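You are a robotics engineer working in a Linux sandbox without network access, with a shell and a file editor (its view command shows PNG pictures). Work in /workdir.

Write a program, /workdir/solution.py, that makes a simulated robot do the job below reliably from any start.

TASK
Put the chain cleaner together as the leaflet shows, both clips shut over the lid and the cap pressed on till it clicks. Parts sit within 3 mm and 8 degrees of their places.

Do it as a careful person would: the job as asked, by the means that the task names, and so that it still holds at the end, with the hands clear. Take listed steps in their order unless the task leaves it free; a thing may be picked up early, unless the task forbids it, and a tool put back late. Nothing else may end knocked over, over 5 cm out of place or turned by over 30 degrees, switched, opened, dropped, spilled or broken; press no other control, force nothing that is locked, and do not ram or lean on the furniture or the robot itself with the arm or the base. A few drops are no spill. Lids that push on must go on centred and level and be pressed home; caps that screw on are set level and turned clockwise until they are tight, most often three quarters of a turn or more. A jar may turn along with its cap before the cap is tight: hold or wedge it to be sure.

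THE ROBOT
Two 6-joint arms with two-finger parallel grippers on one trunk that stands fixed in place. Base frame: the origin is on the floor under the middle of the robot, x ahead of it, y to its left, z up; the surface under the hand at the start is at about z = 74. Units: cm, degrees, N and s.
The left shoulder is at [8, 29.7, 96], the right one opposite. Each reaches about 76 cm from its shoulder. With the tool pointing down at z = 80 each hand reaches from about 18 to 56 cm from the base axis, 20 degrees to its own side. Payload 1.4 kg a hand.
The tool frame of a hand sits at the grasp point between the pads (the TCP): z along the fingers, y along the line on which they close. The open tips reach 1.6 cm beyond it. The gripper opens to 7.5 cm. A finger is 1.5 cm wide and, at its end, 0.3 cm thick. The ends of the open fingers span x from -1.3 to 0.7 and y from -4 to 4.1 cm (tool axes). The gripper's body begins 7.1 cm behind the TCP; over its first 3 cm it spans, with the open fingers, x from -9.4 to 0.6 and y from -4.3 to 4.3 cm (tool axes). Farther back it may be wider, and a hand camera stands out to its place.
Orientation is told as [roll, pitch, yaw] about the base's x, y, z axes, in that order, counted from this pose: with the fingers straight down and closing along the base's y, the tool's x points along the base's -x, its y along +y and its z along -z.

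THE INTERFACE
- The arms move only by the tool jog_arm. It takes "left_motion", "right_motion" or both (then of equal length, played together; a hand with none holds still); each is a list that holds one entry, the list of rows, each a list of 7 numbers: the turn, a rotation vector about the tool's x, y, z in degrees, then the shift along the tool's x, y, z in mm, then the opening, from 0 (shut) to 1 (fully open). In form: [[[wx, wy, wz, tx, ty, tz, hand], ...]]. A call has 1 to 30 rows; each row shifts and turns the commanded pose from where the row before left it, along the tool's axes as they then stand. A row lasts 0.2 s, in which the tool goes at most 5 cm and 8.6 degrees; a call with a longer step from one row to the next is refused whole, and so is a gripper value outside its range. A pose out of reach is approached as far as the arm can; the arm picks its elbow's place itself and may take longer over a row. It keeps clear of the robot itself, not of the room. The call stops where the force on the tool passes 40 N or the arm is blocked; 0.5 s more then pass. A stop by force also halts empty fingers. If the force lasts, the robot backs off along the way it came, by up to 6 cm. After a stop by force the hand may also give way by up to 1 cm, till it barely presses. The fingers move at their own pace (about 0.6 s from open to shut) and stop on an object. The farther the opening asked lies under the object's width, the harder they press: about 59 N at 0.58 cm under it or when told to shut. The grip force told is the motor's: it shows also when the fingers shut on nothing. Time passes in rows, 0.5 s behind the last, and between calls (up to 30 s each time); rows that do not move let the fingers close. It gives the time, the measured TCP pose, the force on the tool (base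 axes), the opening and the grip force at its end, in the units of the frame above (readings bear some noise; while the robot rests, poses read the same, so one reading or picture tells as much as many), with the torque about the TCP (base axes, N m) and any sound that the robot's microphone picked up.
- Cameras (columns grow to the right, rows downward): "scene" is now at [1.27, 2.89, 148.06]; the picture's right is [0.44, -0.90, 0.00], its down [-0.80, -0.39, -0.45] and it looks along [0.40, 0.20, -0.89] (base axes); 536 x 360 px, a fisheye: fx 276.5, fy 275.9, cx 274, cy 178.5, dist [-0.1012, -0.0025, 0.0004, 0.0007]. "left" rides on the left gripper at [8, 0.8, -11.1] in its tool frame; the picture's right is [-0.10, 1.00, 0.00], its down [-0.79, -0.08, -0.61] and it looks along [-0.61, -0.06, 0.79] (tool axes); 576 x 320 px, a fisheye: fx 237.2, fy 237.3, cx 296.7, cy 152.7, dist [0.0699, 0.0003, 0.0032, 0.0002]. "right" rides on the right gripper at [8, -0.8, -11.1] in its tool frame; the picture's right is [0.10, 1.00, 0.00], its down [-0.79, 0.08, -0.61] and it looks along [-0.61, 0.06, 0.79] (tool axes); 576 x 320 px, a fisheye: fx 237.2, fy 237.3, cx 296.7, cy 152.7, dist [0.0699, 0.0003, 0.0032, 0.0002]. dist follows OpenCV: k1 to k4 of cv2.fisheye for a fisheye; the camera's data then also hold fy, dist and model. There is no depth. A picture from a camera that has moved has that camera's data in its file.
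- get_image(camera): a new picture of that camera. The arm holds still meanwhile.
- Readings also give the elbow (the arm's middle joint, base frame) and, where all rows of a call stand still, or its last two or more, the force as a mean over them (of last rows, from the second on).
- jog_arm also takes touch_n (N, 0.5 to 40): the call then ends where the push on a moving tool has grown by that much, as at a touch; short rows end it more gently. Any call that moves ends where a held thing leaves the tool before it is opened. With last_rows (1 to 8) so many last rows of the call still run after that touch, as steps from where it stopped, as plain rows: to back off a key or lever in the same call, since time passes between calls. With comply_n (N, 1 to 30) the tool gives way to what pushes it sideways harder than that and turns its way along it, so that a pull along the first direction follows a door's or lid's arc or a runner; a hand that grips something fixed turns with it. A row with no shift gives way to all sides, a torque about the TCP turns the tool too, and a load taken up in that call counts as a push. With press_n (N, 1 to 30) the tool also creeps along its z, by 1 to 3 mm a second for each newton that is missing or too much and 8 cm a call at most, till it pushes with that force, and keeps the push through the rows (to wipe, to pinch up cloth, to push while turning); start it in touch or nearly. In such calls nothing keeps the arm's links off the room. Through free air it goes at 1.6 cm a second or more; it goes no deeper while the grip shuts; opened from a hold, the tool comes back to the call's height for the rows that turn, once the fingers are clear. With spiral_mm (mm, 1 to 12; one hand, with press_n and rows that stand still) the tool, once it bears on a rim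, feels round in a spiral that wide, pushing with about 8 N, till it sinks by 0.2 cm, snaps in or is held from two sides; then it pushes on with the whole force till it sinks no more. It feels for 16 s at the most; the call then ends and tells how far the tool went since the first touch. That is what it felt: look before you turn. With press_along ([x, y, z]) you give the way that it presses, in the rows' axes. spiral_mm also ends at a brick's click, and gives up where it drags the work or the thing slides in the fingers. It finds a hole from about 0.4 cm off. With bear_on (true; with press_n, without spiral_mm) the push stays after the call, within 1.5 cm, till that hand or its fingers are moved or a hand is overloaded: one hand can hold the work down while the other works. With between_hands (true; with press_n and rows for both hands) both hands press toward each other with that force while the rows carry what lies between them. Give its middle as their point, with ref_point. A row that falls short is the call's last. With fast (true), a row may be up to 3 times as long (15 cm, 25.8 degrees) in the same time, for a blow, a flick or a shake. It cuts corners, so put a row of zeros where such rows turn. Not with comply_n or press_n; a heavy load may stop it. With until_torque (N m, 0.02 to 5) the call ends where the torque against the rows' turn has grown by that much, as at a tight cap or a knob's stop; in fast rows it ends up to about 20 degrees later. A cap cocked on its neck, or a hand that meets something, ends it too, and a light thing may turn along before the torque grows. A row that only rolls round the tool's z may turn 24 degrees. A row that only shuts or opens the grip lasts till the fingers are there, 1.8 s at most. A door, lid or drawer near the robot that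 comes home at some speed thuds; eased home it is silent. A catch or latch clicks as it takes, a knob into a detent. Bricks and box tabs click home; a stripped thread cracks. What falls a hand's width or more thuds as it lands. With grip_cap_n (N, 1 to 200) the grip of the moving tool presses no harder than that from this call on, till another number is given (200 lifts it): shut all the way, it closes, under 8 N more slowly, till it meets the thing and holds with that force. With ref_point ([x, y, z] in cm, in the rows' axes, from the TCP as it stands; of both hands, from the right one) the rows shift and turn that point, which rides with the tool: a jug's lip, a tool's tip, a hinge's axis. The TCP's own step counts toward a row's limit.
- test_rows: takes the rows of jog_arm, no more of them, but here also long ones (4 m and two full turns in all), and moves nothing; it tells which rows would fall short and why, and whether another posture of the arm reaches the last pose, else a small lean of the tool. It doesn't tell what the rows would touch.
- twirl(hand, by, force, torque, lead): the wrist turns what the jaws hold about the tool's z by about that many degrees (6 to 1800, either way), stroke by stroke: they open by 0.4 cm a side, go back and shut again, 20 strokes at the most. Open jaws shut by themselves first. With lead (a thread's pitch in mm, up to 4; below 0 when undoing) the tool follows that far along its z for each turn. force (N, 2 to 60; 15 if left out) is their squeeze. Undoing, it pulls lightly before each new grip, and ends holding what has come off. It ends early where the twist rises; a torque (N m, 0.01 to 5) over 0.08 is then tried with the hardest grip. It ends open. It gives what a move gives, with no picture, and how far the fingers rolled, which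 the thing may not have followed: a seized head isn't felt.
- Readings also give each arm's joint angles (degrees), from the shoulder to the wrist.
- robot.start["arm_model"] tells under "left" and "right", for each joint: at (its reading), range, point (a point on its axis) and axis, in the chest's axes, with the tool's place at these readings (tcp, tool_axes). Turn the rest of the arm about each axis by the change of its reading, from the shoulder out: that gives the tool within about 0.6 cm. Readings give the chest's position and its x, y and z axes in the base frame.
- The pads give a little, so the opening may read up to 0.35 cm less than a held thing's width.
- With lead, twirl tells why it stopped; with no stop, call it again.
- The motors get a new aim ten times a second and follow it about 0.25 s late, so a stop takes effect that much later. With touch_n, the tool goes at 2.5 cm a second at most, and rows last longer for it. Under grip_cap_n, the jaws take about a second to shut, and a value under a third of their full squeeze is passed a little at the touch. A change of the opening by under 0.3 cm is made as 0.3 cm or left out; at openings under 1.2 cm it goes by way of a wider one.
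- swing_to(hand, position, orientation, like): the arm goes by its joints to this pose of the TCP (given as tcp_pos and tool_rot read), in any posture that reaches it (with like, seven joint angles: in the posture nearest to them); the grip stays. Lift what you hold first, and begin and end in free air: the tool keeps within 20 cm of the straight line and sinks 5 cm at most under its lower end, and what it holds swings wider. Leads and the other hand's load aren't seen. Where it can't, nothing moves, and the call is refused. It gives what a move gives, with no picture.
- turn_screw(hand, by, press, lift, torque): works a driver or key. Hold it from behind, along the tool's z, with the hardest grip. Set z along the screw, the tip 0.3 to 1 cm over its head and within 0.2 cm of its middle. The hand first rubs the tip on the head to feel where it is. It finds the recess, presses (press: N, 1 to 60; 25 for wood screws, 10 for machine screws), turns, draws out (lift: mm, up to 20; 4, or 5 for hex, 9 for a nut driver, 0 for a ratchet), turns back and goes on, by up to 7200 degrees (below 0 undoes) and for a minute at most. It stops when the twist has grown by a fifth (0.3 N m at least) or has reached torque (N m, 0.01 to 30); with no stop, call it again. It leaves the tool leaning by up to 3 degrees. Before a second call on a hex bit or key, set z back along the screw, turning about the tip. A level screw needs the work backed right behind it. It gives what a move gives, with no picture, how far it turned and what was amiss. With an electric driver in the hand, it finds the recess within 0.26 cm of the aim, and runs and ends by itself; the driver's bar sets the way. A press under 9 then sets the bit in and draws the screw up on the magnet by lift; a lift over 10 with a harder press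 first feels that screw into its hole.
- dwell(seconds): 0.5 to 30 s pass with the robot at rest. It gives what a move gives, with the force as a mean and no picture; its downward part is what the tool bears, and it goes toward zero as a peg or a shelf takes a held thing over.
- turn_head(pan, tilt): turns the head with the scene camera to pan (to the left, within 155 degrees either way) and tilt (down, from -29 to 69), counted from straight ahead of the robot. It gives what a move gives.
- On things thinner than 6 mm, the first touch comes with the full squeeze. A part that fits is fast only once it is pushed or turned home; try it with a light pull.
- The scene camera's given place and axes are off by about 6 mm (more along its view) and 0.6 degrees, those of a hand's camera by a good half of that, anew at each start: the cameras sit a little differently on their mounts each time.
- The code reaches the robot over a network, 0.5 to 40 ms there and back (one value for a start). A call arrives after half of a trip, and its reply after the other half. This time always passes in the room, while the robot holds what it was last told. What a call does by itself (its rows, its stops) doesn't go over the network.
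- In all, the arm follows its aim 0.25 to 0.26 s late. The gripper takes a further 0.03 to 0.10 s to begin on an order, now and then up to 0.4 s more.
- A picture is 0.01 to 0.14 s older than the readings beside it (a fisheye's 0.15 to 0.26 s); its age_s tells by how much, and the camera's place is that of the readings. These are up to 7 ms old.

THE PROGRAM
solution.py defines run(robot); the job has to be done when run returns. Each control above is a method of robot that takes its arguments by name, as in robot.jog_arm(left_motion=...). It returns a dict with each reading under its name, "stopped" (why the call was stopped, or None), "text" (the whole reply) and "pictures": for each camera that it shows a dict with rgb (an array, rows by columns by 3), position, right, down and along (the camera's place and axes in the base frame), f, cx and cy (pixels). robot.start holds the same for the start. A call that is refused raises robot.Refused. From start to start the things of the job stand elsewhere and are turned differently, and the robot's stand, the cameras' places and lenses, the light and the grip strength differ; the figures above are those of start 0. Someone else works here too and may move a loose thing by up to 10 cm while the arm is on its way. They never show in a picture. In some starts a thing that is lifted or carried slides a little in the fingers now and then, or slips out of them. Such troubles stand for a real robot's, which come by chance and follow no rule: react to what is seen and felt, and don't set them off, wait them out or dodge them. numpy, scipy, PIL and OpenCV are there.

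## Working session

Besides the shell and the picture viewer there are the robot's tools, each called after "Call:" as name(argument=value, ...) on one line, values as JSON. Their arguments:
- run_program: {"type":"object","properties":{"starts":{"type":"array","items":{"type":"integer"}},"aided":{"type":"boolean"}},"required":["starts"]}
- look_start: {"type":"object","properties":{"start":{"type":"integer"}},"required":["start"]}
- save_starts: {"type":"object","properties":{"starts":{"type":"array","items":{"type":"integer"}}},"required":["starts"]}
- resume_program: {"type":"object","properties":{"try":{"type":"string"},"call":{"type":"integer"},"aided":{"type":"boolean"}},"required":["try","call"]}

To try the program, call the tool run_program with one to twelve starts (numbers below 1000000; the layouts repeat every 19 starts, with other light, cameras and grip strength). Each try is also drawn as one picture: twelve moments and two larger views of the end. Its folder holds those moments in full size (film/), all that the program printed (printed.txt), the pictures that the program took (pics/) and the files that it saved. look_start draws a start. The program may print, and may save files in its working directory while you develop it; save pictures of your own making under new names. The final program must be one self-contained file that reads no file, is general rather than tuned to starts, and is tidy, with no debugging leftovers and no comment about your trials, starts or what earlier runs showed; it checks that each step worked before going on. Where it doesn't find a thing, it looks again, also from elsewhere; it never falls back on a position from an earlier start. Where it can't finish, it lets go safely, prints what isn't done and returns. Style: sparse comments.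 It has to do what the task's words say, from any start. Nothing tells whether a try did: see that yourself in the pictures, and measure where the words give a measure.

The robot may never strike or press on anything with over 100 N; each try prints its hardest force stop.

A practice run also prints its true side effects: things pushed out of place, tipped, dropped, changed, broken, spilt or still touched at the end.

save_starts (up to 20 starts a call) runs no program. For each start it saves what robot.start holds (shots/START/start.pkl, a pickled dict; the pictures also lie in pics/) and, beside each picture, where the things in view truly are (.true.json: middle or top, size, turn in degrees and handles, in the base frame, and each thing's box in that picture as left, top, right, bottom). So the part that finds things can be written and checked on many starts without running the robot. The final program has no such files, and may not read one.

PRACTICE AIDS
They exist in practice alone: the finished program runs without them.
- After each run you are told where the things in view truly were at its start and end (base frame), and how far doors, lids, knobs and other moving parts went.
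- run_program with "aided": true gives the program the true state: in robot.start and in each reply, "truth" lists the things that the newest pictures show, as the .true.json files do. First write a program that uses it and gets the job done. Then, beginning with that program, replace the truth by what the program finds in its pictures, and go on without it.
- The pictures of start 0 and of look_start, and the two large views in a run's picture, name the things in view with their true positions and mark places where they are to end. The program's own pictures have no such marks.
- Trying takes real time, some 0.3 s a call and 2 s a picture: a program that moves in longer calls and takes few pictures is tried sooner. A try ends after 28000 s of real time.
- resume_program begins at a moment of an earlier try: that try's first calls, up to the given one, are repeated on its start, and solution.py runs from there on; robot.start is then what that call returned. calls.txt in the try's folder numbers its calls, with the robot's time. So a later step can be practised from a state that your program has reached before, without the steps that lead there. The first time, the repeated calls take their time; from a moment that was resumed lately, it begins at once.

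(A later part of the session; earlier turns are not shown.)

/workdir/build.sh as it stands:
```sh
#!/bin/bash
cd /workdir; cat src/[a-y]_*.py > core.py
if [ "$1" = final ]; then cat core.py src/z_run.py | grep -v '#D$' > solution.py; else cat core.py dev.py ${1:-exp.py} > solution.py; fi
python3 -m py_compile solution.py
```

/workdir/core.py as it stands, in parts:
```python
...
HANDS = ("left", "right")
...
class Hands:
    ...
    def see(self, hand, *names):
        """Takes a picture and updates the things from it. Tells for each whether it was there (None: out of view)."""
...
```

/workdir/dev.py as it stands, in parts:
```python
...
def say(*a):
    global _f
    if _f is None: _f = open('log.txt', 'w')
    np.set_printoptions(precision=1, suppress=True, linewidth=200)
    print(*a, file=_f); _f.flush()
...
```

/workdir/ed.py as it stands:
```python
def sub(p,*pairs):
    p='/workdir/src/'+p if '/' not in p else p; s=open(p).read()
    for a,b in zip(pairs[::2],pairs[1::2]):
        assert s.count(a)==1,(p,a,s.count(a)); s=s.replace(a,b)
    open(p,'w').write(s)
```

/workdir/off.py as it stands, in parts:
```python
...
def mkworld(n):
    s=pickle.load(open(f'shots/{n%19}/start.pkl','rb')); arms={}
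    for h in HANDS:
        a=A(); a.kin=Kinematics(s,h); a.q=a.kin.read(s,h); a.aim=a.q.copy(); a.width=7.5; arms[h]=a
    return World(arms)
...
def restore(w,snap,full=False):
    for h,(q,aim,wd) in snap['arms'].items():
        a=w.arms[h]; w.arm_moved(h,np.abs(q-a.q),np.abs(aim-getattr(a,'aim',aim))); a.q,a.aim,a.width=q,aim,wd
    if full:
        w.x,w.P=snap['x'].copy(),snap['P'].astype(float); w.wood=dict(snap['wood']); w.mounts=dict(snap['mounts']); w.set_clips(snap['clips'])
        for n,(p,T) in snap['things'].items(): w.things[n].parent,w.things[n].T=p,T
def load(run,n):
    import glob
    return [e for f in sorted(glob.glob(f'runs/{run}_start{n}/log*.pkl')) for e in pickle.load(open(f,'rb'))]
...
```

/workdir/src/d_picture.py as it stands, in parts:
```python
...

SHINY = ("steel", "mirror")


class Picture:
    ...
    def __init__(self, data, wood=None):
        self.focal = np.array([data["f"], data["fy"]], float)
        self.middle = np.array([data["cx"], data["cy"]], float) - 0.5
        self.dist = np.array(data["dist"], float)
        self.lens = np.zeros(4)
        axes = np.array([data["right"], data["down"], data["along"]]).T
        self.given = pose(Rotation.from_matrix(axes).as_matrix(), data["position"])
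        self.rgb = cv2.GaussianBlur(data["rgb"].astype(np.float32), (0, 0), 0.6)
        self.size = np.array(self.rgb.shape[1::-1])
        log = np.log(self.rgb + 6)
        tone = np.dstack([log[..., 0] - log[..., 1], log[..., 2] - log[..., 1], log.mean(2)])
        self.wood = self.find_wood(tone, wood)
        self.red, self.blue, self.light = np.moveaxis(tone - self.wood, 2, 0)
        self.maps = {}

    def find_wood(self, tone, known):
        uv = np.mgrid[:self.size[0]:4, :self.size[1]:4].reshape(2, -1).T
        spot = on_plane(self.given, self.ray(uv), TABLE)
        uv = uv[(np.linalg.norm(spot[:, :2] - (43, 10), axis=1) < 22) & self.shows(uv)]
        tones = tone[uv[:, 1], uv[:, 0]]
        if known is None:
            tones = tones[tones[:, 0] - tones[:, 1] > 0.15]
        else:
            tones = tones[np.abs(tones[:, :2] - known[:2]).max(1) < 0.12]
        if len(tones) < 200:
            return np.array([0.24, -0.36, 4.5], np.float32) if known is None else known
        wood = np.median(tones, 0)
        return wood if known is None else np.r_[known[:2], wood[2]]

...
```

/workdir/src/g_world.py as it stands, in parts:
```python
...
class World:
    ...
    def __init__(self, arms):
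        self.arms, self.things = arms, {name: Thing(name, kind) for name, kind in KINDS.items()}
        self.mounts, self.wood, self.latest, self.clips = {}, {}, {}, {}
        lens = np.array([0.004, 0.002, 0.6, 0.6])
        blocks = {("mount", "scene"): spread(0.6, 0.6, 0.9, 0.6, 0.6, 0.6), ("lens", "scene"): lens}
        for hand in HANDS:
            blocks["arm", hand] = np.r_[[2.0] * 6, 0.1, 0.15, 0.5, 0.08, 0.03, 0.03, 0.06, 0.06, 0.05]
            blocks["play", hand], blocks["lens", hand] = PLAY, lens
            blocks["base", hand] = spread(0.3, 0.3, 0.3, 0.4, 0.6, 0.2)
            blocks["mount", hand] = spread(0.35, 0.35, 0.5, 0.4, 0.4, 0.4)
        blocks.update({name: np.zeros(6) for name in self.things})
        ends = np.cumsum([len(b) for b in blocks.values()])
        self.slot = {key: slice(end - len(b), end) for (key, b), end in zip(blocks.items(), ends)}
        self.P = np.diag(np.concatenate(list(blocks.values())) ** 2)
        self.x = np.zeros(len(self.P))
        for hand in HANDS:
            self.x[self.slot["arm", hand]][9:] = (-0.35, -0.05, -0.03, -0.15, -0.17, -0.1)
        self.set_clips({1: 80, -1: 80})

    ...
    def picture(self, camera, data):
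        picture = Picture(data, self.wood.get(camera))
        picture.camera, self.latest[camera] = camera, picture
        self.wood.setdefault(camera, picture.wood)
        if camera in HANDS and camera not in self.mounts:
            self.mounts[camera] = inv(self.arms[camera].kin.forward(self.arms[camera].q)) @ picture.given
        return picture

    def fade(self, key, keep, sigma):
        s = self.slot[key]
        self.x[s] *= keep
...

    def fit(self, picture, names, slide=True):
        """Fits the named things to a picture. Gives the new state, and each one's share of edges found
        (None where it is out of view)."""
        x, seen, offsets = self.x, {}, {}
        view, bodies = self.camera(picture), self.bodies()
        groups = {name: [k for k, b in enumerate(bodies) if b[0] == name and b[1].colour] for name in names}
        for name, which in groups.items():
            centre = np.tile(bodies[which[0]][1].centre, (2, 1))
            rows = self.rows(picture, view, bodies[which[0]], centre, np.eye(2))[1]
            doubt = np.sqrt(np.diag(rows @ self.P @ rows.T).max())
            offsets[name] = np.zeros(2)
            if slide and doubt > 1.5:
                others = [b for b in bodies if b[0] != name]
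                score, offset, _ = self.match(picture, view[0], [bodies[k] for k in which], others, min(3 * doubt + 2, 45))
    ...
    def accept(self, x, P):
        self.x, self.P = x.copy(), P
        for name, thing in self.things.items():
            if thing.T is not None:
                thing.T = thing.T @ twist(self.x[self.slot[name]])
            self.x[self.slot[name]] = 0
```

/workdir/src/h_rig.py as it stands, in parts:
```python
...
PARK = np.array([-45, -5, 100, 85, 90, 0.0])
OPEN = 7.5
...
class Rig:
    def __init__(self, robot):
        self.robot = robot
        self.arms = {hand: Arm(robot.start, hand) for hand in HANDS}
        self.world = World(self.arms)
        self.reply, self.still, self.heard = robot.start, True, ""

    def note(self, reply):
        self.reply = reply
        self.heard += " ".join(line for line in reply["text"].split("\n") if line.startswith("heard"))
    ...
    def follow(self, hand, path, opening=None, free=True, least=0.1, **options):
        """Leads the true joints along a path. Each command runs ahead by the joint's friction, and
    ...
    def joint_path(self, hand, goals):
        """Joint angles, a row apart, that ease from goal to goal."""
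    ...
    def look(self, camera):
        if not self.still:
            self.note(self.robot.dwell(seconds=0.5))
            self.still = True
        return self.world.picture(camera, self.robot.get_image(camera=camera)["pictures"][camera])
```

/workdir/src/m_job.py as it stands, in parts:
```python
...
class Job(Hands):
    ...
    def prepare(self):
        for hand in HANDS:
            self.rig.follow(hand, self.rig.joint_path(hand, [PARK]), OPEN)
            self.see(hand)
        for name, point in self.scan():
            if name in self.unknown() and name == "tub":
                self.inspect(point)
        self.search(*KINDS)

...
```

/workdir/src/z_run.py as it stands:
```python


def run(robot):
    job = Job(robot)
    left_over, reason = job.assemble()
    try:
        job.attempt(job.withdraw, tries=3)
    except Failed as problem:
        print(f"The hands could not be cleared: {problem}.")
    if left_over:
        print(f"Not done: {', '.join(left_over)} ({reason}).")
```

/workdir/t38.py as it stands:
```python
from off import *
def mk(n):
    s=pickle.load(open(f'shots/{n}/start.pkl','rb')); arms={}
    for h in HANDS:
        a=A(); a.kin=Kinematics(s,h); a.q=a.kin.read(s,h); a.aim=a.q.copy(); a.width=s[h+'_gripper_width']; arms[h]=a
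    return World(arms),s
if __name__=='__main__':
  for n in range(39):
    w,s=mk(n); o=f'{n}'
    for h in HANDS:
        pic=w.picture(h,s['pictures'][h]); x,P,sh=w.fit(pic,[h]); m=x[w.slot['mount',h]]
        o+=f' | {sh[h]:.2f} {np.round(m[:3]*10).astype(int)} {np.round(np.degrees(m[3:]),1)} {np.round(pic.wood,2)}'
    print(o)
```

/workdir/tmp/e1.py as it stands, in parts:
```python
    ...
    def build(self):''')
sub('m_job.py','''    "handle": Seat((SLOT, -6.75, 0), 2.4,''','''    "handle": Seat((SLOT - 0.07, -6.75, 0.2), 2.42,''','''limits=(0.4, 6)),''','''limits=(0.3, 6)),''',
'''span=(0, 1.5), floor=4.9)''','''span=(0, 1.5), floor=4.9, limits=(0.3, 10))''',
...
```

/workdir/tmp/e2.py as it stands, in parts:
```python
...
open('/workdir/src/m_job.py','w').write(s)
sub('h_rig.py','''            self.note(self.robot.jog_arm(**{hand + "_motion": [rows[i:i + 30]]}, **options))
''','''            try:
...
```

```bash
cd /workdir && export OMP_NUM_THREADS=1 OPENBLAS_NUM_THREADS=1 && python3 - <<'E'
from ed import sub
sub('g_world.py','''    def fit(self, picture, names, slide=True):''','''    def calibrate(self, picture):
        """Finds how a hand's camera sits on its mount, from the fingers in its picture."""
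        hand, fits = picture.camera, []
        for depth in (-0.9, -0.45, 0, 0.45, 0.9, 1.35):
            start = self.x.copy()
            start[self.slot["mount", hand]][2] += depth
            start = self.fit(picture, [hand], start=start)[0]
            fits.append(self.fit(picture, [hand], False, start))
        x, P, share = max(fits, key=lambda fit: fit[2][hand] or 0)
        say("    calibrate", hand, np.round([f[2][hand] * 100 for f in fits]), 10 * x[self.slot["mount", hand]][:3])  #D
        if (share[hand] or 0) > 0.68:
            self.accept(x, P)
            self.calibrated.add(hand)

    def fit(self, picture, names, slide=True, start=None):''',
'''        x, seen, offsets = self.x, {}, {}
        view, bodies = self.camera(picture), self.bodies()
''','''        x, seen, offsets = self.x if start is None else start, {}, {}
        view, bodies = self.camera(picture, x), self.bodies(x)
''',
'''        self.mounts, self.wood, self.latest, self.clips = {}, {}, {}, {}
''','''        self.mounts, self.wood, self.latest, self.clips, self.calibrated = {}, {}, {}, {}, set()
''',
'''        self.wood.setdefault(camera, picture.wood)
''','''        if picture.wood is not None:
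            self.wood.setdefault(camera, picture.wood)
''',
'''@ picture.given
        return picture
''','''@ picture.given
        if camera in HANDS and camera not in self.calibrated and self.arms[camera].width > 3:
            self.calibrate(picture)
        return picture
''')
sub('d_picture.py','''np.moveaxis(tone - self.wood, 2, 0)''','''np.moveaxis(tone - (USUAL_WOOD if self.wood is None else self.wood), 2, 0)''',
'''            return np.array([0.24, -0.36, 4.5], np.float32) if known is None else known
''','''            return known
''','''SHINY = ("steel", "mirror")
''','''SHINY = ("steel", "mirror")
USUAL_WOOD = np.float32([0.25, -0.37, 4.5])
''')
sub('h_rig.py','''        self.reply, self.still, self.heard = robot.start, True, ""
''','''        self.reply, self.still, self.heard = robot.start, True, ""
        for camera, data in robot.start["pictures"].items():
            self.world.picture(camera, data)
''')
sub('m_job.py','''            self.rig.follow(hand, self.rig.joint_path(hand, [PARK]), OPEN)
            self.see(hand)
''','''            self.rig.follow(hand, self.rig.joint_path(hand, [PARK]), OPEN)
            if hand not in self.world.calibrated:
                self.rig.look(hand)
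''')
sub('/workdir/off.py','''        for n,(p,T) in snap['things'].items(): w.things''','''        w.calibrated=set(HANDS)
        for n,(p,T) in snap['things'].items(): w.things''')
E
./build.sh && cat > t39.py <<'E'
from t38 import *
core.say=lambda *a: print(*a[1:],end=' | ')
for n in range(int(sys.argv[1]),39,2):
    w,s=mk(n); print(n,end=' '); t=time.time()
    for h in HANDS: w.picture(h,s['pictures'][h])
    print(round(time.time()-t,1))
if sys.argv[1]=='1':
  for n in (5,8,10):
    w=mkworld(n)
    for e in load('033',n)[:6]:
        if e[0]=='pic' and e[1]!='scene': restore(w,e[3]); w.picture(e[1],e[2])
    print()
E
python3 t39.py 0 > tmp/a.txt & python3 t39.py 1 > tmp/b.txt; wait; cat tmp/a.txt tmp/b.txt | sed 's/\. / /g; s/  */ /g; s/left//; s/right//' | sed -E 's/(\.[0-9])[0-9]+/\1/g'
```

```text
0  [83 83 83 83 83 15.] [ 2.6 -2.1 -7.2 ] |  [92 92 92 91 92 90.] [-1.4 -2.6 8.7] | 1.2
2  [88 88 88 48 18 17.] [-0.4 -0.2 -5.3] |  [78 80 79 81 81 80.] [-0.6 -2.9 9.4] | 1.4
4  [90 88 90 90 90 90.] [-2.9 1.9 4.9] |  [92 90 92 91 91 92.] [-2.0 0.1 5.4 ] | 1.3
6  [83 83 84 83 83 83.] [-1.9 -0.7 -3.1] |  [79 79 79 81 82 80.] [-3.6 0.3 1.3] | 1.2
8  [92 92 92 92 92 92.] [-1.6 -2.7 2.0 ] |  [92 94 93 93 94 94.] [-1.8 -3.7 -1.8] | 1.2
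10  [91 91 91 32 32 19.] [-1.6 -2.2 1.6] |  [90 90 90 90 90 90.] [-3.3 3.6 3.3] | 1.1
12  [75 75 76 26 14 14.] [-2.7 -5.8 -0.9] |  [86 87 87 88 87 88.] [-0.8 -0.6 4.9] | 1.4
14  [86 86 87 87 87 87.] [-1.7 -0.4 -5.2] |  [90 90 90 90 90 90.] [-3.0 0.4 10.3] | 1.2
16  [78 79 80 79 80 17.] [ 3.0 -0.1 -2.3] |  [90 90 91 90 90 90.] [2.8 1.6 3.9] | 1.1
18  [62 64 64 31 33 30.] [-2.6 0.4 -5.7] |  [85 85 86 85 85 52.] [ 0.3 1.1 -7.0] | 1.5
20  [90 90 91 90 90 90.] [ 4.3 0.1 -1.3] |  [87 87 87 87 87 88.] [ 0.0 -0.5 4.3] | 1.2
22  [88 88 88 88 88 39.] [ 3.1 -0.9 -4.5] |  [85 85 85 85 85 85.] [-4.1 1.3 -1.1] | 1.1
24  [86 85 86 86 86 86.] [ 1.4 -0.1 -0.0] |  [90 92 90 91 92 90.] [-3.3 1.6 -2.1] | 1.2
26  [72 73 72 74 72 23.] [ 2.0 -3.5 -1.7] |  [71 72 73 71 70 72.] [-0.4 -0.4 4.6] | 1.2
28  [87 87 86 86 87 86.] [-0.1 -0.5 8.2] |  [85 85 85 86 85 86.] [-0.1 -0.1 -4.3] | 1.2
30  [78 79 78 78 16 30.] [ 0.6 -3.1 2.5] |  [85 85 85 85 85 85.] [ 5.5 0.7 -1.3] | 1.2
32  [90 91 90 91 90 90.] [-1.1 0.8 0.5 ] |  [46 89 88 89 88 88.] [-1.4 2.9 8.5] | 1.2
34  [85 84 84 85 85 84.] [-0.1 -1.1 -1.5] |  [89 89 90 90 90 89.] [ 0.1 -2.9 1.0] | 1.3
36  [87 87 87 88 88 88.] [ 0.6 -1.6 2.1 ] |  [87 88 87 87 86 88.] [-1.4 -4.5 2.9] | 1.2
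38  [93 93 92 92 92 92.] [-1.4 -1.7 -1.8] |  [94 95 94 94 94 94.] [ 0.1 -0.8 7.1 ] | 1.3
1  [91 91 91 90 91 91.] [ 2.6 -2.6 -0.4] |  [90 90 90 90 90 90.] [ 0.3 -0.3 2.6] | 1.2
3  [85 85 85 84 34 33.] [ 1.3 -2.9 5.6] |  [73 75 76 74 75 75.] [-0.9 2.0 5.4] | 1.2
5  [89 89 90 89 90 89.] [ 1.3 -1.9 0.8] |  [88 88 86 88 88 19.] [-4.2 0.7 0.2] | 1.2
7  [85 85 85 47 85 41.] [-1.0 0.6 0.0] |  [90 90 91 90 91 90.] [-2.4 1.3 1.3] | 1.2
9  [85 85 85 85 85 85.] [-0.9 -0.5 4.8] |  [90 90 90 50 50 90.] [-2.2 -1.7 -8.0] | 1.1
11  [86 86 86 86 86 86.] [ 1.0 0.5 -1.6] |  [90 90 90 90 90 90.] [-3.5 2.0 1.7] | 1.2
13  [86 85 86 85 86 85.] [-0.2 -0.0 -2.1] |  [85 84 85 83 86 84.] [-1.4 0.0 0.6] | 1.3
15  [72 72 71 71 72 72.] [ 0.3 -0.9 1.1] |  [82 82 81 82 83 83.] [-2.6 -0.0 7.8] | 1.2
17  [84 85 85 84 85 85.] [-1.1 2.4 3.2] |  [88 88 89 88 88 88.] [-5.3 -0.8 1.5] | 1.1
19  [76 76 76 75 76 70.] [-1.6 -2.7 3.5] |  [92 92 92 92 92 92.] [-3.0 -0.1 2.0] | 1.1
21  [85 85 85 85 12 19.] [ 4.3 -4.2 -3.1] |  [86 85 86 85 84 26.] [-0.6 -0.5 4.9] | 1.1
23  [89 90 90 91 90 89.] [-3.0 -2.1 2.5] |  [86 86 86 86 86 86.] [ 1.3 -2.4 3.1] | 1.2
25  [79 81 83 80 81 80.] [-2.4 -1.6 10.6] |  [94 94 94 94 93 94.] [0.6 0.6 8.7] | 1.2
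27  [77 77 75 77 33 10.] [ 4.4 -1.4 -4.6] |  [88 89 88 88 88 88.] [ 1.4 -3.9 5.1] | 1.1
29  [92 92 92 30 30 17.] [-6.0 -1.8 -1.7] |  [90 90 90 91 90 90.] [-2.0 3.0 1.9 ] | 1.2
31  [87 86 86 87 87 34.] [-1.7 0.9 -0.9] |  [89 90 89 90 90 90.] [-0.2 -2.5 -2.2] | 1.2
33  [65 66 65 66 19 18.] [ 1.1 -4.6 2.8] |  [88 88 89 89 88 88.] [-1.5 -3.6 5.5] | 1.2
35  [93 92 92 93 92 92.] [-2.8 0.1 7.9] |  [90 89 90 90 90 90.] [-3.4 -1.0 5.0] | 1.2
37  [90 91 91 90 91 36.] [-0.9 -3.5 -2.4] |  [88 88 87 88 88 87.] [1.0 2.7 0.9] | 1.2
 [80 80 50 29 30 30.] [ 0.3 -1.7 0.8] |  [80 80 81 79 79 79.] [-4.6 0.7 0.3] | 
 [94 94 94 94 94 94.] [-1.8 -2.5 1.9] |  [88 88 35 19 34 34.] [-1.8 -3.5 -1.8] | 
 [84 83 32 32 32 23.] [-1.2 -2.1 1.7] |  [94 92 93 93 94 93.] [-3.5 3.5 3.6] | 
```

```bash
cd /workdir && export OMP_NUM_THREADS=1 OPENBLAS_NUM_THREADS=1 && sed -i 's/if (share\[hand\] or 0) > 0.68:/if (share[hand] or 0) > 0.62:/' src/g_world.py && ./build.sh && cat > t40.py <<'E'
from t38 import *
for run,n in [('031',k) for k in (0,2,3,6,12,13,1,4,7,14,15,16)]:
    w,s=mk(n)
    for h in HANDS: w.picture(h,s['pictures'][h])
    C=pickle.load(open(f'runs/{run}_start{n}/check.pkl','rb')); ks=sorted(C); o=f'{n} '
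    for h in HANDS:
        o+=f'| {np.round(10*w.x[w.slot["mount",h]][:3])}'
        for k in (ks[1],ks[-1]):
            c=pickle.loads(C[k])['world']; m=c['x'][w.slot['mount',h]]; o+=f' {np.round(10*m[:3])}'
        o+=f' {np.round(np.degrees(m[3:]),1)} wood {np.round(c["wood"][h][:2]-w.wood[h][:2],2)}'
    print(o)
E
python3 t40.py | sed 's/\. / /g; s/\.\]/]/g; s/  */ /g'
```

```text
0 | [ 3 -2 -7] [ 3 -1 -7] [ 2 -1 -7] [ 0.3 0.2 -0.1] wood [ 0.01 -0.02]| [-1 -3 9] [-2 -3 9] [-2 -3 10] [ 0.2 0.5 -0.2] wood [ 0.02 -0.03]
2 | [-0 -0 -5] [-1 -0 -5] [-1 0 -5] [ 0.2 0.4 -0.2] wood [ 0.01 -0.01]| [-1 -3 9] [-0 -3 9] [-1 -3 9] [-0.1 -0.5 0.3] wood [-0 -0]
3 | [ 1 -3 6] [ 2 -3 6] [ 2 -3 6] [ 0.2 -0 0 ] wood [ 0.01 -0.02]| [-1 2 5] [-1 2 5] [-1 2 6] [-0.1 -0.2 -0.2] wood [ 0.02 -0.05]
6 | [-2 -1 -3] [-1 2 -3] [-1 1 -2] [ 0.1 -0.3 0.3] wood [ 0.01 -0.02]| [-4 0 1] [-4 0 2] [-4 1 3] [ 0.6 0.1 -0.1] wood [-0.06 0.05]
12 | [-3 -6 -1] [-2 -5 -1] [-3 -5 -0] [ 0.4 -0.4 -0.3] wood [-0.01 0.01]| [-1 -1 5] [-1 -1 5] [-1 -1 6] [ 0.2 -0 -0 ] wood [-0.03 0.04]
13 | [-0 -0 -2] [-1 -0 -2] [-1 -0 -1] [ 0.2 -0 -0 ] wood [ 0.02 -0.05]| [-1 0 1] [-2 0 0] [-1 0 2] [-0.1 -0.3 -0.2] wood [-0.07 0.07]
1 | [ 3 -3 -0] [ 2 1 -0] [ 2 0 -0] [-0.5 0.3 -0.3] wood [-0.01 0.02]| [ 0 -0 3] [ 1 -0 3] [1 0 3] [ 0.2 0.1 -0.1] wood [ 0 -0.01]
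4 | [-3 2 5] [-3 2 5] [-3 2 5] [-0.1 0.1 -0.4] wood [-0 0]| [-2 0 5] [-2 0 6] [-2 0 7] [0.3 0 0 ] wood [-0.02 -0.01]
7 | [-1 1 0] [-1 1 0] [-1 1 1] [ 0.2 -0.2 -0 ] wood [-0.01 0.02]| [-2 1 1] [-2 2 1] [-3 2 2] [ 0.3 -0 -0.1] wood [-0.01 0 ]
14 | [-2 -0 -5] [-2 -0 -6] [-2 -0 -6] [-0.1 0.4 -0.1] wood [ 0 -0]| [-3 0 10] [-5 1 6] [-3 0 11] [ 0.3 0 -0 ] wood [0.01 0.05]
15 | [ 0 -1 1] [ 0 -1 1] [ 0 -1 2] [0.3 0 0.2] wood [ 0.03 -0.08]| [-3 -0 8] [-3 -0 7] [-3 0 7] [ 0.2 0.3 -0.2] wood [-0.02 0.06]
16 | [ 3 -0 -2] [ 4 6 -2] [ 4 5 -1] [-0.6 -0.3 -0.2] wood [-0.02 0.05]| [3 2 4] [3 1 4] [4 2 5] [0.2 0.5 0 ] wood [ 0.02 -0.03]
```

```bash
cd /workdir && awk "/STEP fit \('handle/{f=1} f" runs/031_start4/log.txt | grep -v "checkpoint\|stops so far" | head -40 | cut -c1-130 | sed 's/  */ /g'; echo ======; grep -n "handle" runs/031_start4/log.txt | head -12 | cut -c1-130 | sed 's/  */ /g'; echo ====== 7; grep -v "checkpoint\|stops so far" runs/031_start7/log.txt | grep "handle\|FAILED\|STEP\|move\|LOST" | head -60 | cut -c1-130 | sed 's/  */ /g'
```

```text
STEP fit ('handle',) 0
 [345] l handle 0.20 tub 0.70 err [-3.6 1.9 0.4] 0.1
 LOST handle
 FAILED the handle is not where it was
STEP fit ('handle',) 1
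 [350] l tub 0.61 lid 0.81 err [-3.1 1. -0.1] 0.6
 identify handle [40.6 32.3] 92 0.69 0.89
 identify handle [40.7 32.1] -85 0.67 0.8
 [364] l tub 0.66 lid 0.87 err [-3.2 1.1 -0.1] 0.6
 identify handle [41. 32.3] 92 0.67 1.01
 identify handle [41.3 32.2] -88 0.65 0.78
 [366] l
 [369] l tub 0.77 err [-3.3 1.1 -0.1] 0.6
 [371] l tub 0.87 err [-3.4 1.1 -0.1] 0.7
 identify handle [40.5 32.2] 92 0.87 1.54
 identify handle [40. 32.2] -88 0.84 1.29
 [373] l handle 0.18 tub 0.54 err [-4.7 1.8 0.5] 0.4
 identify handle [40.2 32.4] -85 0.52 0.63
 identify handle [40.4 32.4] 90 0.5 0.62
 LOST handle
 FAILED the handle is not where it was
STEP fit ('handle',) 2
 [378] l tub 0.91 lid 0.91 err [-3.3 1.4 -0.1] 0.6
 identify handle [40.5 32.1] 92 0.69 1.19
 identify handle [40.5 32.1] -88 0.68 1.04
 [392] l tub 0.89 lid 0.85 err [-3.4 1.4 -0.1] 0.5
 identify handle [40.5 32.3] 90 0.66 0.85
 identify handle [40.6 32.2] 92 0.65 0.85
 identify handle [40.6 32.2] -88 0.63 0.73
 identify handle [40.6 32.1] -88 0.62 0.73
 [394] l tub 0.84 err [-3.4 1.4 -0.1] 0.5
 identify handle [40.3 32.3] 92 0.9 1.65
 identify handle [39.9 32.3] -85 0.87 1.42
 [396] l handle 0.21 tub 0.59 err [-5.2 2.5 0.5] 0.4
 LOST handle
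 FAILED the handle is not where it was
STEP fit ('handle',) 3
 [401] l tub 0.27 lid 0.86 err [-3.4 1.4 -0.1] 0.5
 identify handle [40.6 32.1] -88 0.66 0.82
 identify handle [40.6 32.2] 95 0.66 0.96
======
15: identify handle [40.5 31.8] 92 0.72 1.08
16: identify handle [40.4 31.8] -88 0.71 0.9
30: identify handle [40.7 32.3] 90 0.67 1.2
37: identify handle [40.4 32.1] 95 0.88 1.69
38: identify handle [40.1 32. ] -85 0.86 1.49
39: identify handle [46.3 32.8] 100 0.44 0.72
40: identify handle [46.1 32.8] -80 0.44 0.95
62: [83] l tub 0.81 sponge 0.78 handle 0.51 err [-5.2 0.6 -0. ] 0.1
141: [199] l brush 1 0.77 tub 0.51 handle 0.58 err [-5.9 0.6 0.5] 1.4
142: [201] l brush 1 0.69 tub 0.41 handle 0.59 err [-5.9 0.6 0.5] 1.3
143: [203] l brush 1 0.62 tub 0.31 handle 0.45 err [-5.9 0.5 0.5] 1.4
206: [304] l brush 2 0.73 tub 0.65 handle 0.54 err [-4.7 1.2 0.5] 0.4
====== 7
STEP prepare () 0
 identify handle [44. 26.] 95 0.74 0.97
 identify handle [43.5 26. ] -83 0.71 0.99
 identify handle [43.9 26. ] 100 0.45 1.12
 identify handle [43.7 25.9] -80 0.44 0.83
 identify handle [43.8 25.9] 100 0.62 1.31
 identify handle [43.4 25.9] -80 0.6 0.89
 identify handle [14.6 7.9] 180 0.65 1.06
 identify handle [14.6 7.9] 0 0.65 1.1
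 identify handle [14.6 5.1] 0 0.62 0.92
 identify handle [14.6 5.1] -178 0.61 0.92
 identify handle [44. 25.9] 98 0.78 1.09
 identify handle [44. 25.9] -83 0.77 1.05
 identify handle [43.7 26. ] 100 0.5 1.17
 identify handle [43.5 26.1] -80 0.49 0.89
 identify handle [19.4 -3.6] 63 0.58 0.57
 identify handle [19.4 -3.6] -113 0.58 0.62
 identify handle [ 61.6 -11.7] -43 0.46 0.76
 identify handle [ 61.5 -11.7] 138 0.46 0.81
 identify handle [ 66. -10.6] 82 0.44 0.47
 identify handle [ 65.6 -10.5] -98 0.43 0.54
 identify handle [17. 3.4] 45 0.42 0.83
 identify handle [16.4 3.7] -133 0.42 0.82
 identify handle [14.7 5.3] -138 0.56 0.93
 identify handle [14.7 5.3] 42 0.54 0.97
 identify handle [43.7 26.1] 95 0.69 1.14
 identify handle [43.3 26.1] -83 0.69 1.17
 identify handle [14.8 44.6] 88 0.44 0.79
 identify handle [26.5 49.2] -103 0.44 0.53
STEP fit ('magnet',) 0
 move brush 2 left 0.2 [31.5 3.5] -30
 move tub left 0.2 [37.2 25.6] 67
 move tub left 0.2 [37.2 25.6] -8
 FAILED something lies under the tub
STEP fit ('magnet',) 1
 move brush 1 left 1.7 [34. -4.] -30
STEP fit ('sponge',) 0
STEP fit ('brush 1',) 0
STEP fit ('paddle',) 0
STEP fit ('brush 2',) 0
STEP fit ('handle',) 0
 identify handle [46. 26.5] 110 0.78 1.04
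 identify handle [45.5 26.4] -70 0.77 0.97
 identify handle [16.4 50.9] 140 0.55 0.81
 identify handle [16.1 50.7] -43 0.54 0.79
 identify handle [14.6 15.4] -175 0.63 1.13
 identify handle [14.6 15.4] 2 0.6 1.01
 identify handle [16.3 50.1] 147 0.53 0.76
 identify handle [16.2 49.9] -35 0.53 0.78
 identify handle [14.6 13.3] 180 0.56 0.92
 identify handle [14.6 13.3] -2 0.56 0.88
 identify handle [13.4 0.4] -172 0.5 0.78
 identify handle [13.4 0.4] 7 0.49 0.79
 identify handle [45.6 26.4] 110 0.77 1.08
 identify handle [45.5 26.3] -68 0.77 1.08
 identify handle [16.3 3.3] -138 0.58 0.96
 identify handle [16.2 3.1] 45 0.56 1.05
 identify handle [45.4 26.8] 118 0.44 0.59
 identify handle [45. 26.4] -68 0.43 0.49
 identify handle [18.2 -4.5] -78 0.43 0.43
```

```bash
cd /workdir && python3 - <<'E'
import cv2,numpy as np
ims=[cv2.resize(cv2.imread(f'shots/{n}/pics/000_scene.png'),None,fx=1.3,fy=1.3,interpolation=cv2.INTER_CUBIC) for n in (1,4,7,14)]
cv2.imwrite('tmp/s.png',np.vstack([np.hstack(ims[:2]),np.hstack(ims[2:])]))
E
```

```text
(no output)
```

View /workdir/tmp/s.png

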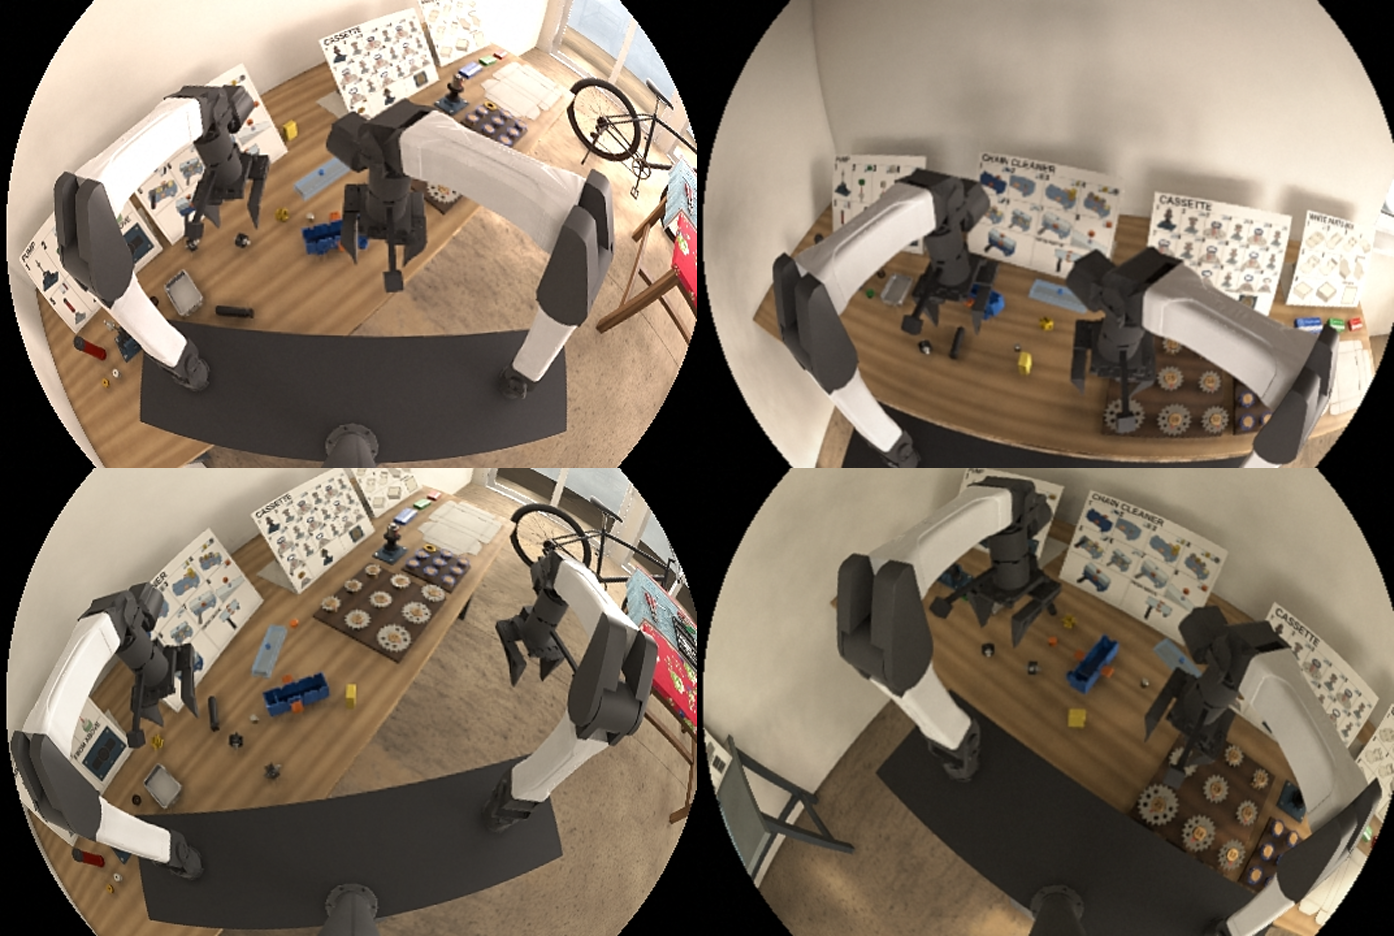

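```bash
cd /workdir && ls && wc -l src/*.py && cat build.sh && cat dev.py && cat exp.py
```

```text
__pycache__
build.sh
core.py
crop.py
dev.py
ed.py
exp.py
exp_lid.py
exp_r.py
exp_self.py
exp_sp.py
exp_sw.py
fl.sh
geo.py
lay.pkl
lg.sh
lib0.py
lib1.py
mont.py
off.py
pics
plotlay.py
raw.py
relerr.py
rep.py
res.sh
runs
shots
show.py
shp.py
solution.py
src
src_027
src_031
start0
t1.py
t10.py
t11.py
t12.py
t13.py
t14.py
t15.py
t16.py
t17.py
t18.py
t19.py
t2.py
t20.py
t21.py
t22.py
t23.py
t24.py
t25.py
t26.py
t27.py
t28.py
t3.py
t30.py
t31.py
t32.py
t33.py
t34.py
t35.py
t36.py
t37.py
t38.py
t39.py
t4.py
t40.py
t5.py
t6.py
t7.py
t8.py
t9.py
tmp
tubm.py
    98 src/a_base.py
    77 src/b_shapes.py
    62 src/c_models.py
   128 src/d_picture.py
    74 src/e_kin.py
   329 src/g_world.py
   178 src/h_rig.py
   152 src/i_find.py
   288 src/j_plan.py
   235 src/k_hands.py
   482 src/m_job.py
    11 src/z_run.py
  2114 total
#!/bin/bash
cd /workdir; cat src/[a-y]_*.py > core.py
if [ "$1" = final ]; then cat core.py src/z_run.py | grep -v '#D$' > solution.py; else cat core.py dev.py ${1:-exp.py} > solution.py; fi
python3 -m py_compile solution.py


import pickle as _pk, time as _time, traceback as _tb
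LOG = []
_f = None
def say(*a):
    global _f
    if _f is None: _f = open('log.txt', 'w')
    np.set_printoptions(precision=1, suppress=True, linewidth=200)
    print(*a, file=_f); _f.flush()
def _snap(w):
    return dict(x=w.x.copy(), P=w.P.astype(np.float32), arms={h: (a.q.copy(), a.aim.copy(), a.width) for h, a in w.arms.items()},
                things={n: (t.parent, None if t.T is None else t.T.copy()) for n, t in w.things.items()}, clips=dict(w.clips), wood=dict(w.wood), mounts=dict(w.mounts))
class Spy:
    def __init__(s, r): s.r = r; s.start = r.start; s.Refused = r.Refused; s.n = 0; s.truth = r.start.get('truth'); s.rig = None
    def __getattr__(s, k):
        def call(**kw):
            rep = getattr(s.r, k)(**kw); s.n += 1
            if k == 'get_image':
                s.truth = rep.get('truth'); s.last = len(LOG)
                LOG.append(('pic', kw['camera'], rep['pictures'][kw['camera']], _snap(s.rig.world), s.truth, s.n))
            elif k != 'test_rows':
                extra = [l for l in rep['text'].split('\n') if not l.startswith(('left_', 'right_', 'time', 'chest', 'head')) and 'joints allow' not in l]
                if rep['stopped'] or any(extra): say('   [%d] %s' % (s.n, k), rep['stopped'], ' | '.join(extra)[:300])
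                LOG.append(('go', k, {a: b for a, b in rep.items() if a not in ('pictures', 'truth', 'text')}, {h: a.aim.copy() for h, a in s.rig.arms.items()}, s.n))
            return rep
        return call
_TR = {'cleaner tub': 'tub', 'round magnet': 'magnet', 'sponge': 'sponge', 'brush': 'brush', 'paddle': 'paddle', 'cleaner lid': 'lid', 'black handle': 'handle', 'filler': 'cap'}
VERBOSE = False
def true_things(lay):
    out = {}; b = 0
    for t in lay or []:
        for k, v in _TR.items():
            if k in t['name']:
                if v == 'brush': b += 1; v = f'brush {b}'
                out[v] = (np.array(t['centre']), t['yaw'], t.get('tilt', 0))
    return out
_MID = {'tub': (0, -1.1, 2.4), 'magnet': (0, 0, 1.1), 'sponge': (0, 0, 2.7), 'handle': (0, 0, 1.15), 'lid': (0, 0, 1.85), 'cap': (0, 0, .65)}
def report(job, hand, share):
    w = job.world; spy = job.rig.robot; tr = true_things(spy.truth); s = f'      [{spy.n}] {hand[0]}'; E = {}
    LOG[spy.last] = LOG[spy.last][:6] + (_snap(w),)
    for n, v in share.items():
        if n in HANDS or v is None: continue
        s += f' {n} {v:.2f}'; kind = KINDS[n]; T = w.pose(n); c = apply(T, np.array(_MID.get(kind, (0, 0, 0.))))
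        cand = [t for k, t in tr.items() if KINDS[k] == kind]
        if cand:
            t = min(cand, key=lambda t: np.linalg.norm(t[0] - c)); p = PERIOD.get(kind, 180); E[n] = (c - t[0], wrap(yaw_of(T) - t[1], p) if p else 0, t)
    keys = list(E)
    if len(keys) >= 2 and keys[1] == 'tub' and w.things[keys[0]].parent:
        R = w.pose('tub')[:3, :3].T; t, u = E[keys[0]][2], E['tub'][2]
        s += f' rel.err {10 * R @ (E[keys[0]][0] - E["tub"][0])} {E[keys[0]][1] - E["tub"][1]:.1f}'
        place = SEATS[keys[0]].place if keys[0] != 'cap' else SEATS['lid'].place @ SEATS['cap'].place
        s += f' true {10 * (turn(z=-u[1])[:3, :3] @ (t[0] - u[0]) + _MID["tub"] - apply(place, np.array(_MID.get(KINDS[keys[0]], (0, 0, 0.)))))} y{wrap(t[1] - u[1], 180):.0f} t{t[2]}' + (f' TUBTILT {u[2]}' if u[2] else '')
    elif keys: s += f' err {10 * E[keys[0]][0]} {E[keys[0]][1]:.1f}'
    say(s)
def save():
    chunk, k, n = [], 0, 0
    for e in LOG + [None]:
        if e is None or n == 45:
            _pk.dump(chunk, open(f'log{k:02d}.pkl', 'wb')); chunk, k, n = [], k + 1, 0
        if e: chunk.append(e); n += e[0] == 'pic'

def begin(robot):
    spy = Spy(robot); job = Job(spy); spy.rig = job.rig
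    return job
CHECK = {}
def _plain(o, skip): return {k: v for k, v in vars(o).items() if k not in skip}
def checkpoint(job, label=''):
    spy = job.rig.robot
    if not hasattr(spy, 'n'): return
    CHECK[spy.n] = _pk.dumps(dict(world=_plain(job.world, ('arms', 'things', 'slot', 'found', 'latest')), things={n: _plain(t, ('solids',)) for n, t in job.things.items()},
        arms={h: _plain(a, ()) | {'kin': vars(a.kin)} for h, a in job.rig.arms.items()}, finder=_plain(job.finder, ('world',)),
        job=_plain(job, ('rig', 'world', 'things', 'finder', 'planner', 'picture')), still=job.rig.still))
    say(f'  <checkpoint {spy.n} {label}>'); _pk.dump(CHECK, open('check.pkl', 'wb'))
def revive(robot, run, n):
    c = _pk.loads(_pk.load(open(f'/workdir/runs/{run}/check.pkl', 'rb'))[n])
    if 'arm_model' not in robot.start:
        class R: pass
        first = _pk.load(open('/workdir/shots/0/start.pkl', 'rb')); real = robot; robot = R(); robot.start = first; robot.Refused = getattr(real, 'Refused', None)
    else: real = robot
    spy = Spy(robot); job = Job(spy); spy.rig = job.rig; spy.r = real; spy.n = n
    vars(job.world).update(c['world']); job.world.set_clips({}); vars(job.finder).update(c['finder']); vars(job).update(c['job']); job.rig.still = c['still']
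    for k, v in c['things'].items():
        t = job.things[k]; vars(t).update(v)
        if t.parent in HANDS and t.width is None: t.width = c['arms'][t.parent]['width'] + .1

    for h, v in c['arms'].items():
        a = job.rig.arms[h]; vars(a.kin).update(v.pop('kin')); vars(a).update(v)
    return job
def run(robot):
    job=begin(robot); t0=_time.process_time(); w0=_time.time()
    try:
        left_over, reason = job.assemble()
        job.attempt(job.withdraw, tries=3)
        say('ALL DONE' if not left_over else f'NOT DONE {left_over} {reason}')
    except Exception: say(_tb.format_exc())
    say('cpu',round(_time.process_time()-t0),'wall',round(_time.time()-w0),'calls',job.rig.robot.n)
    save()
```

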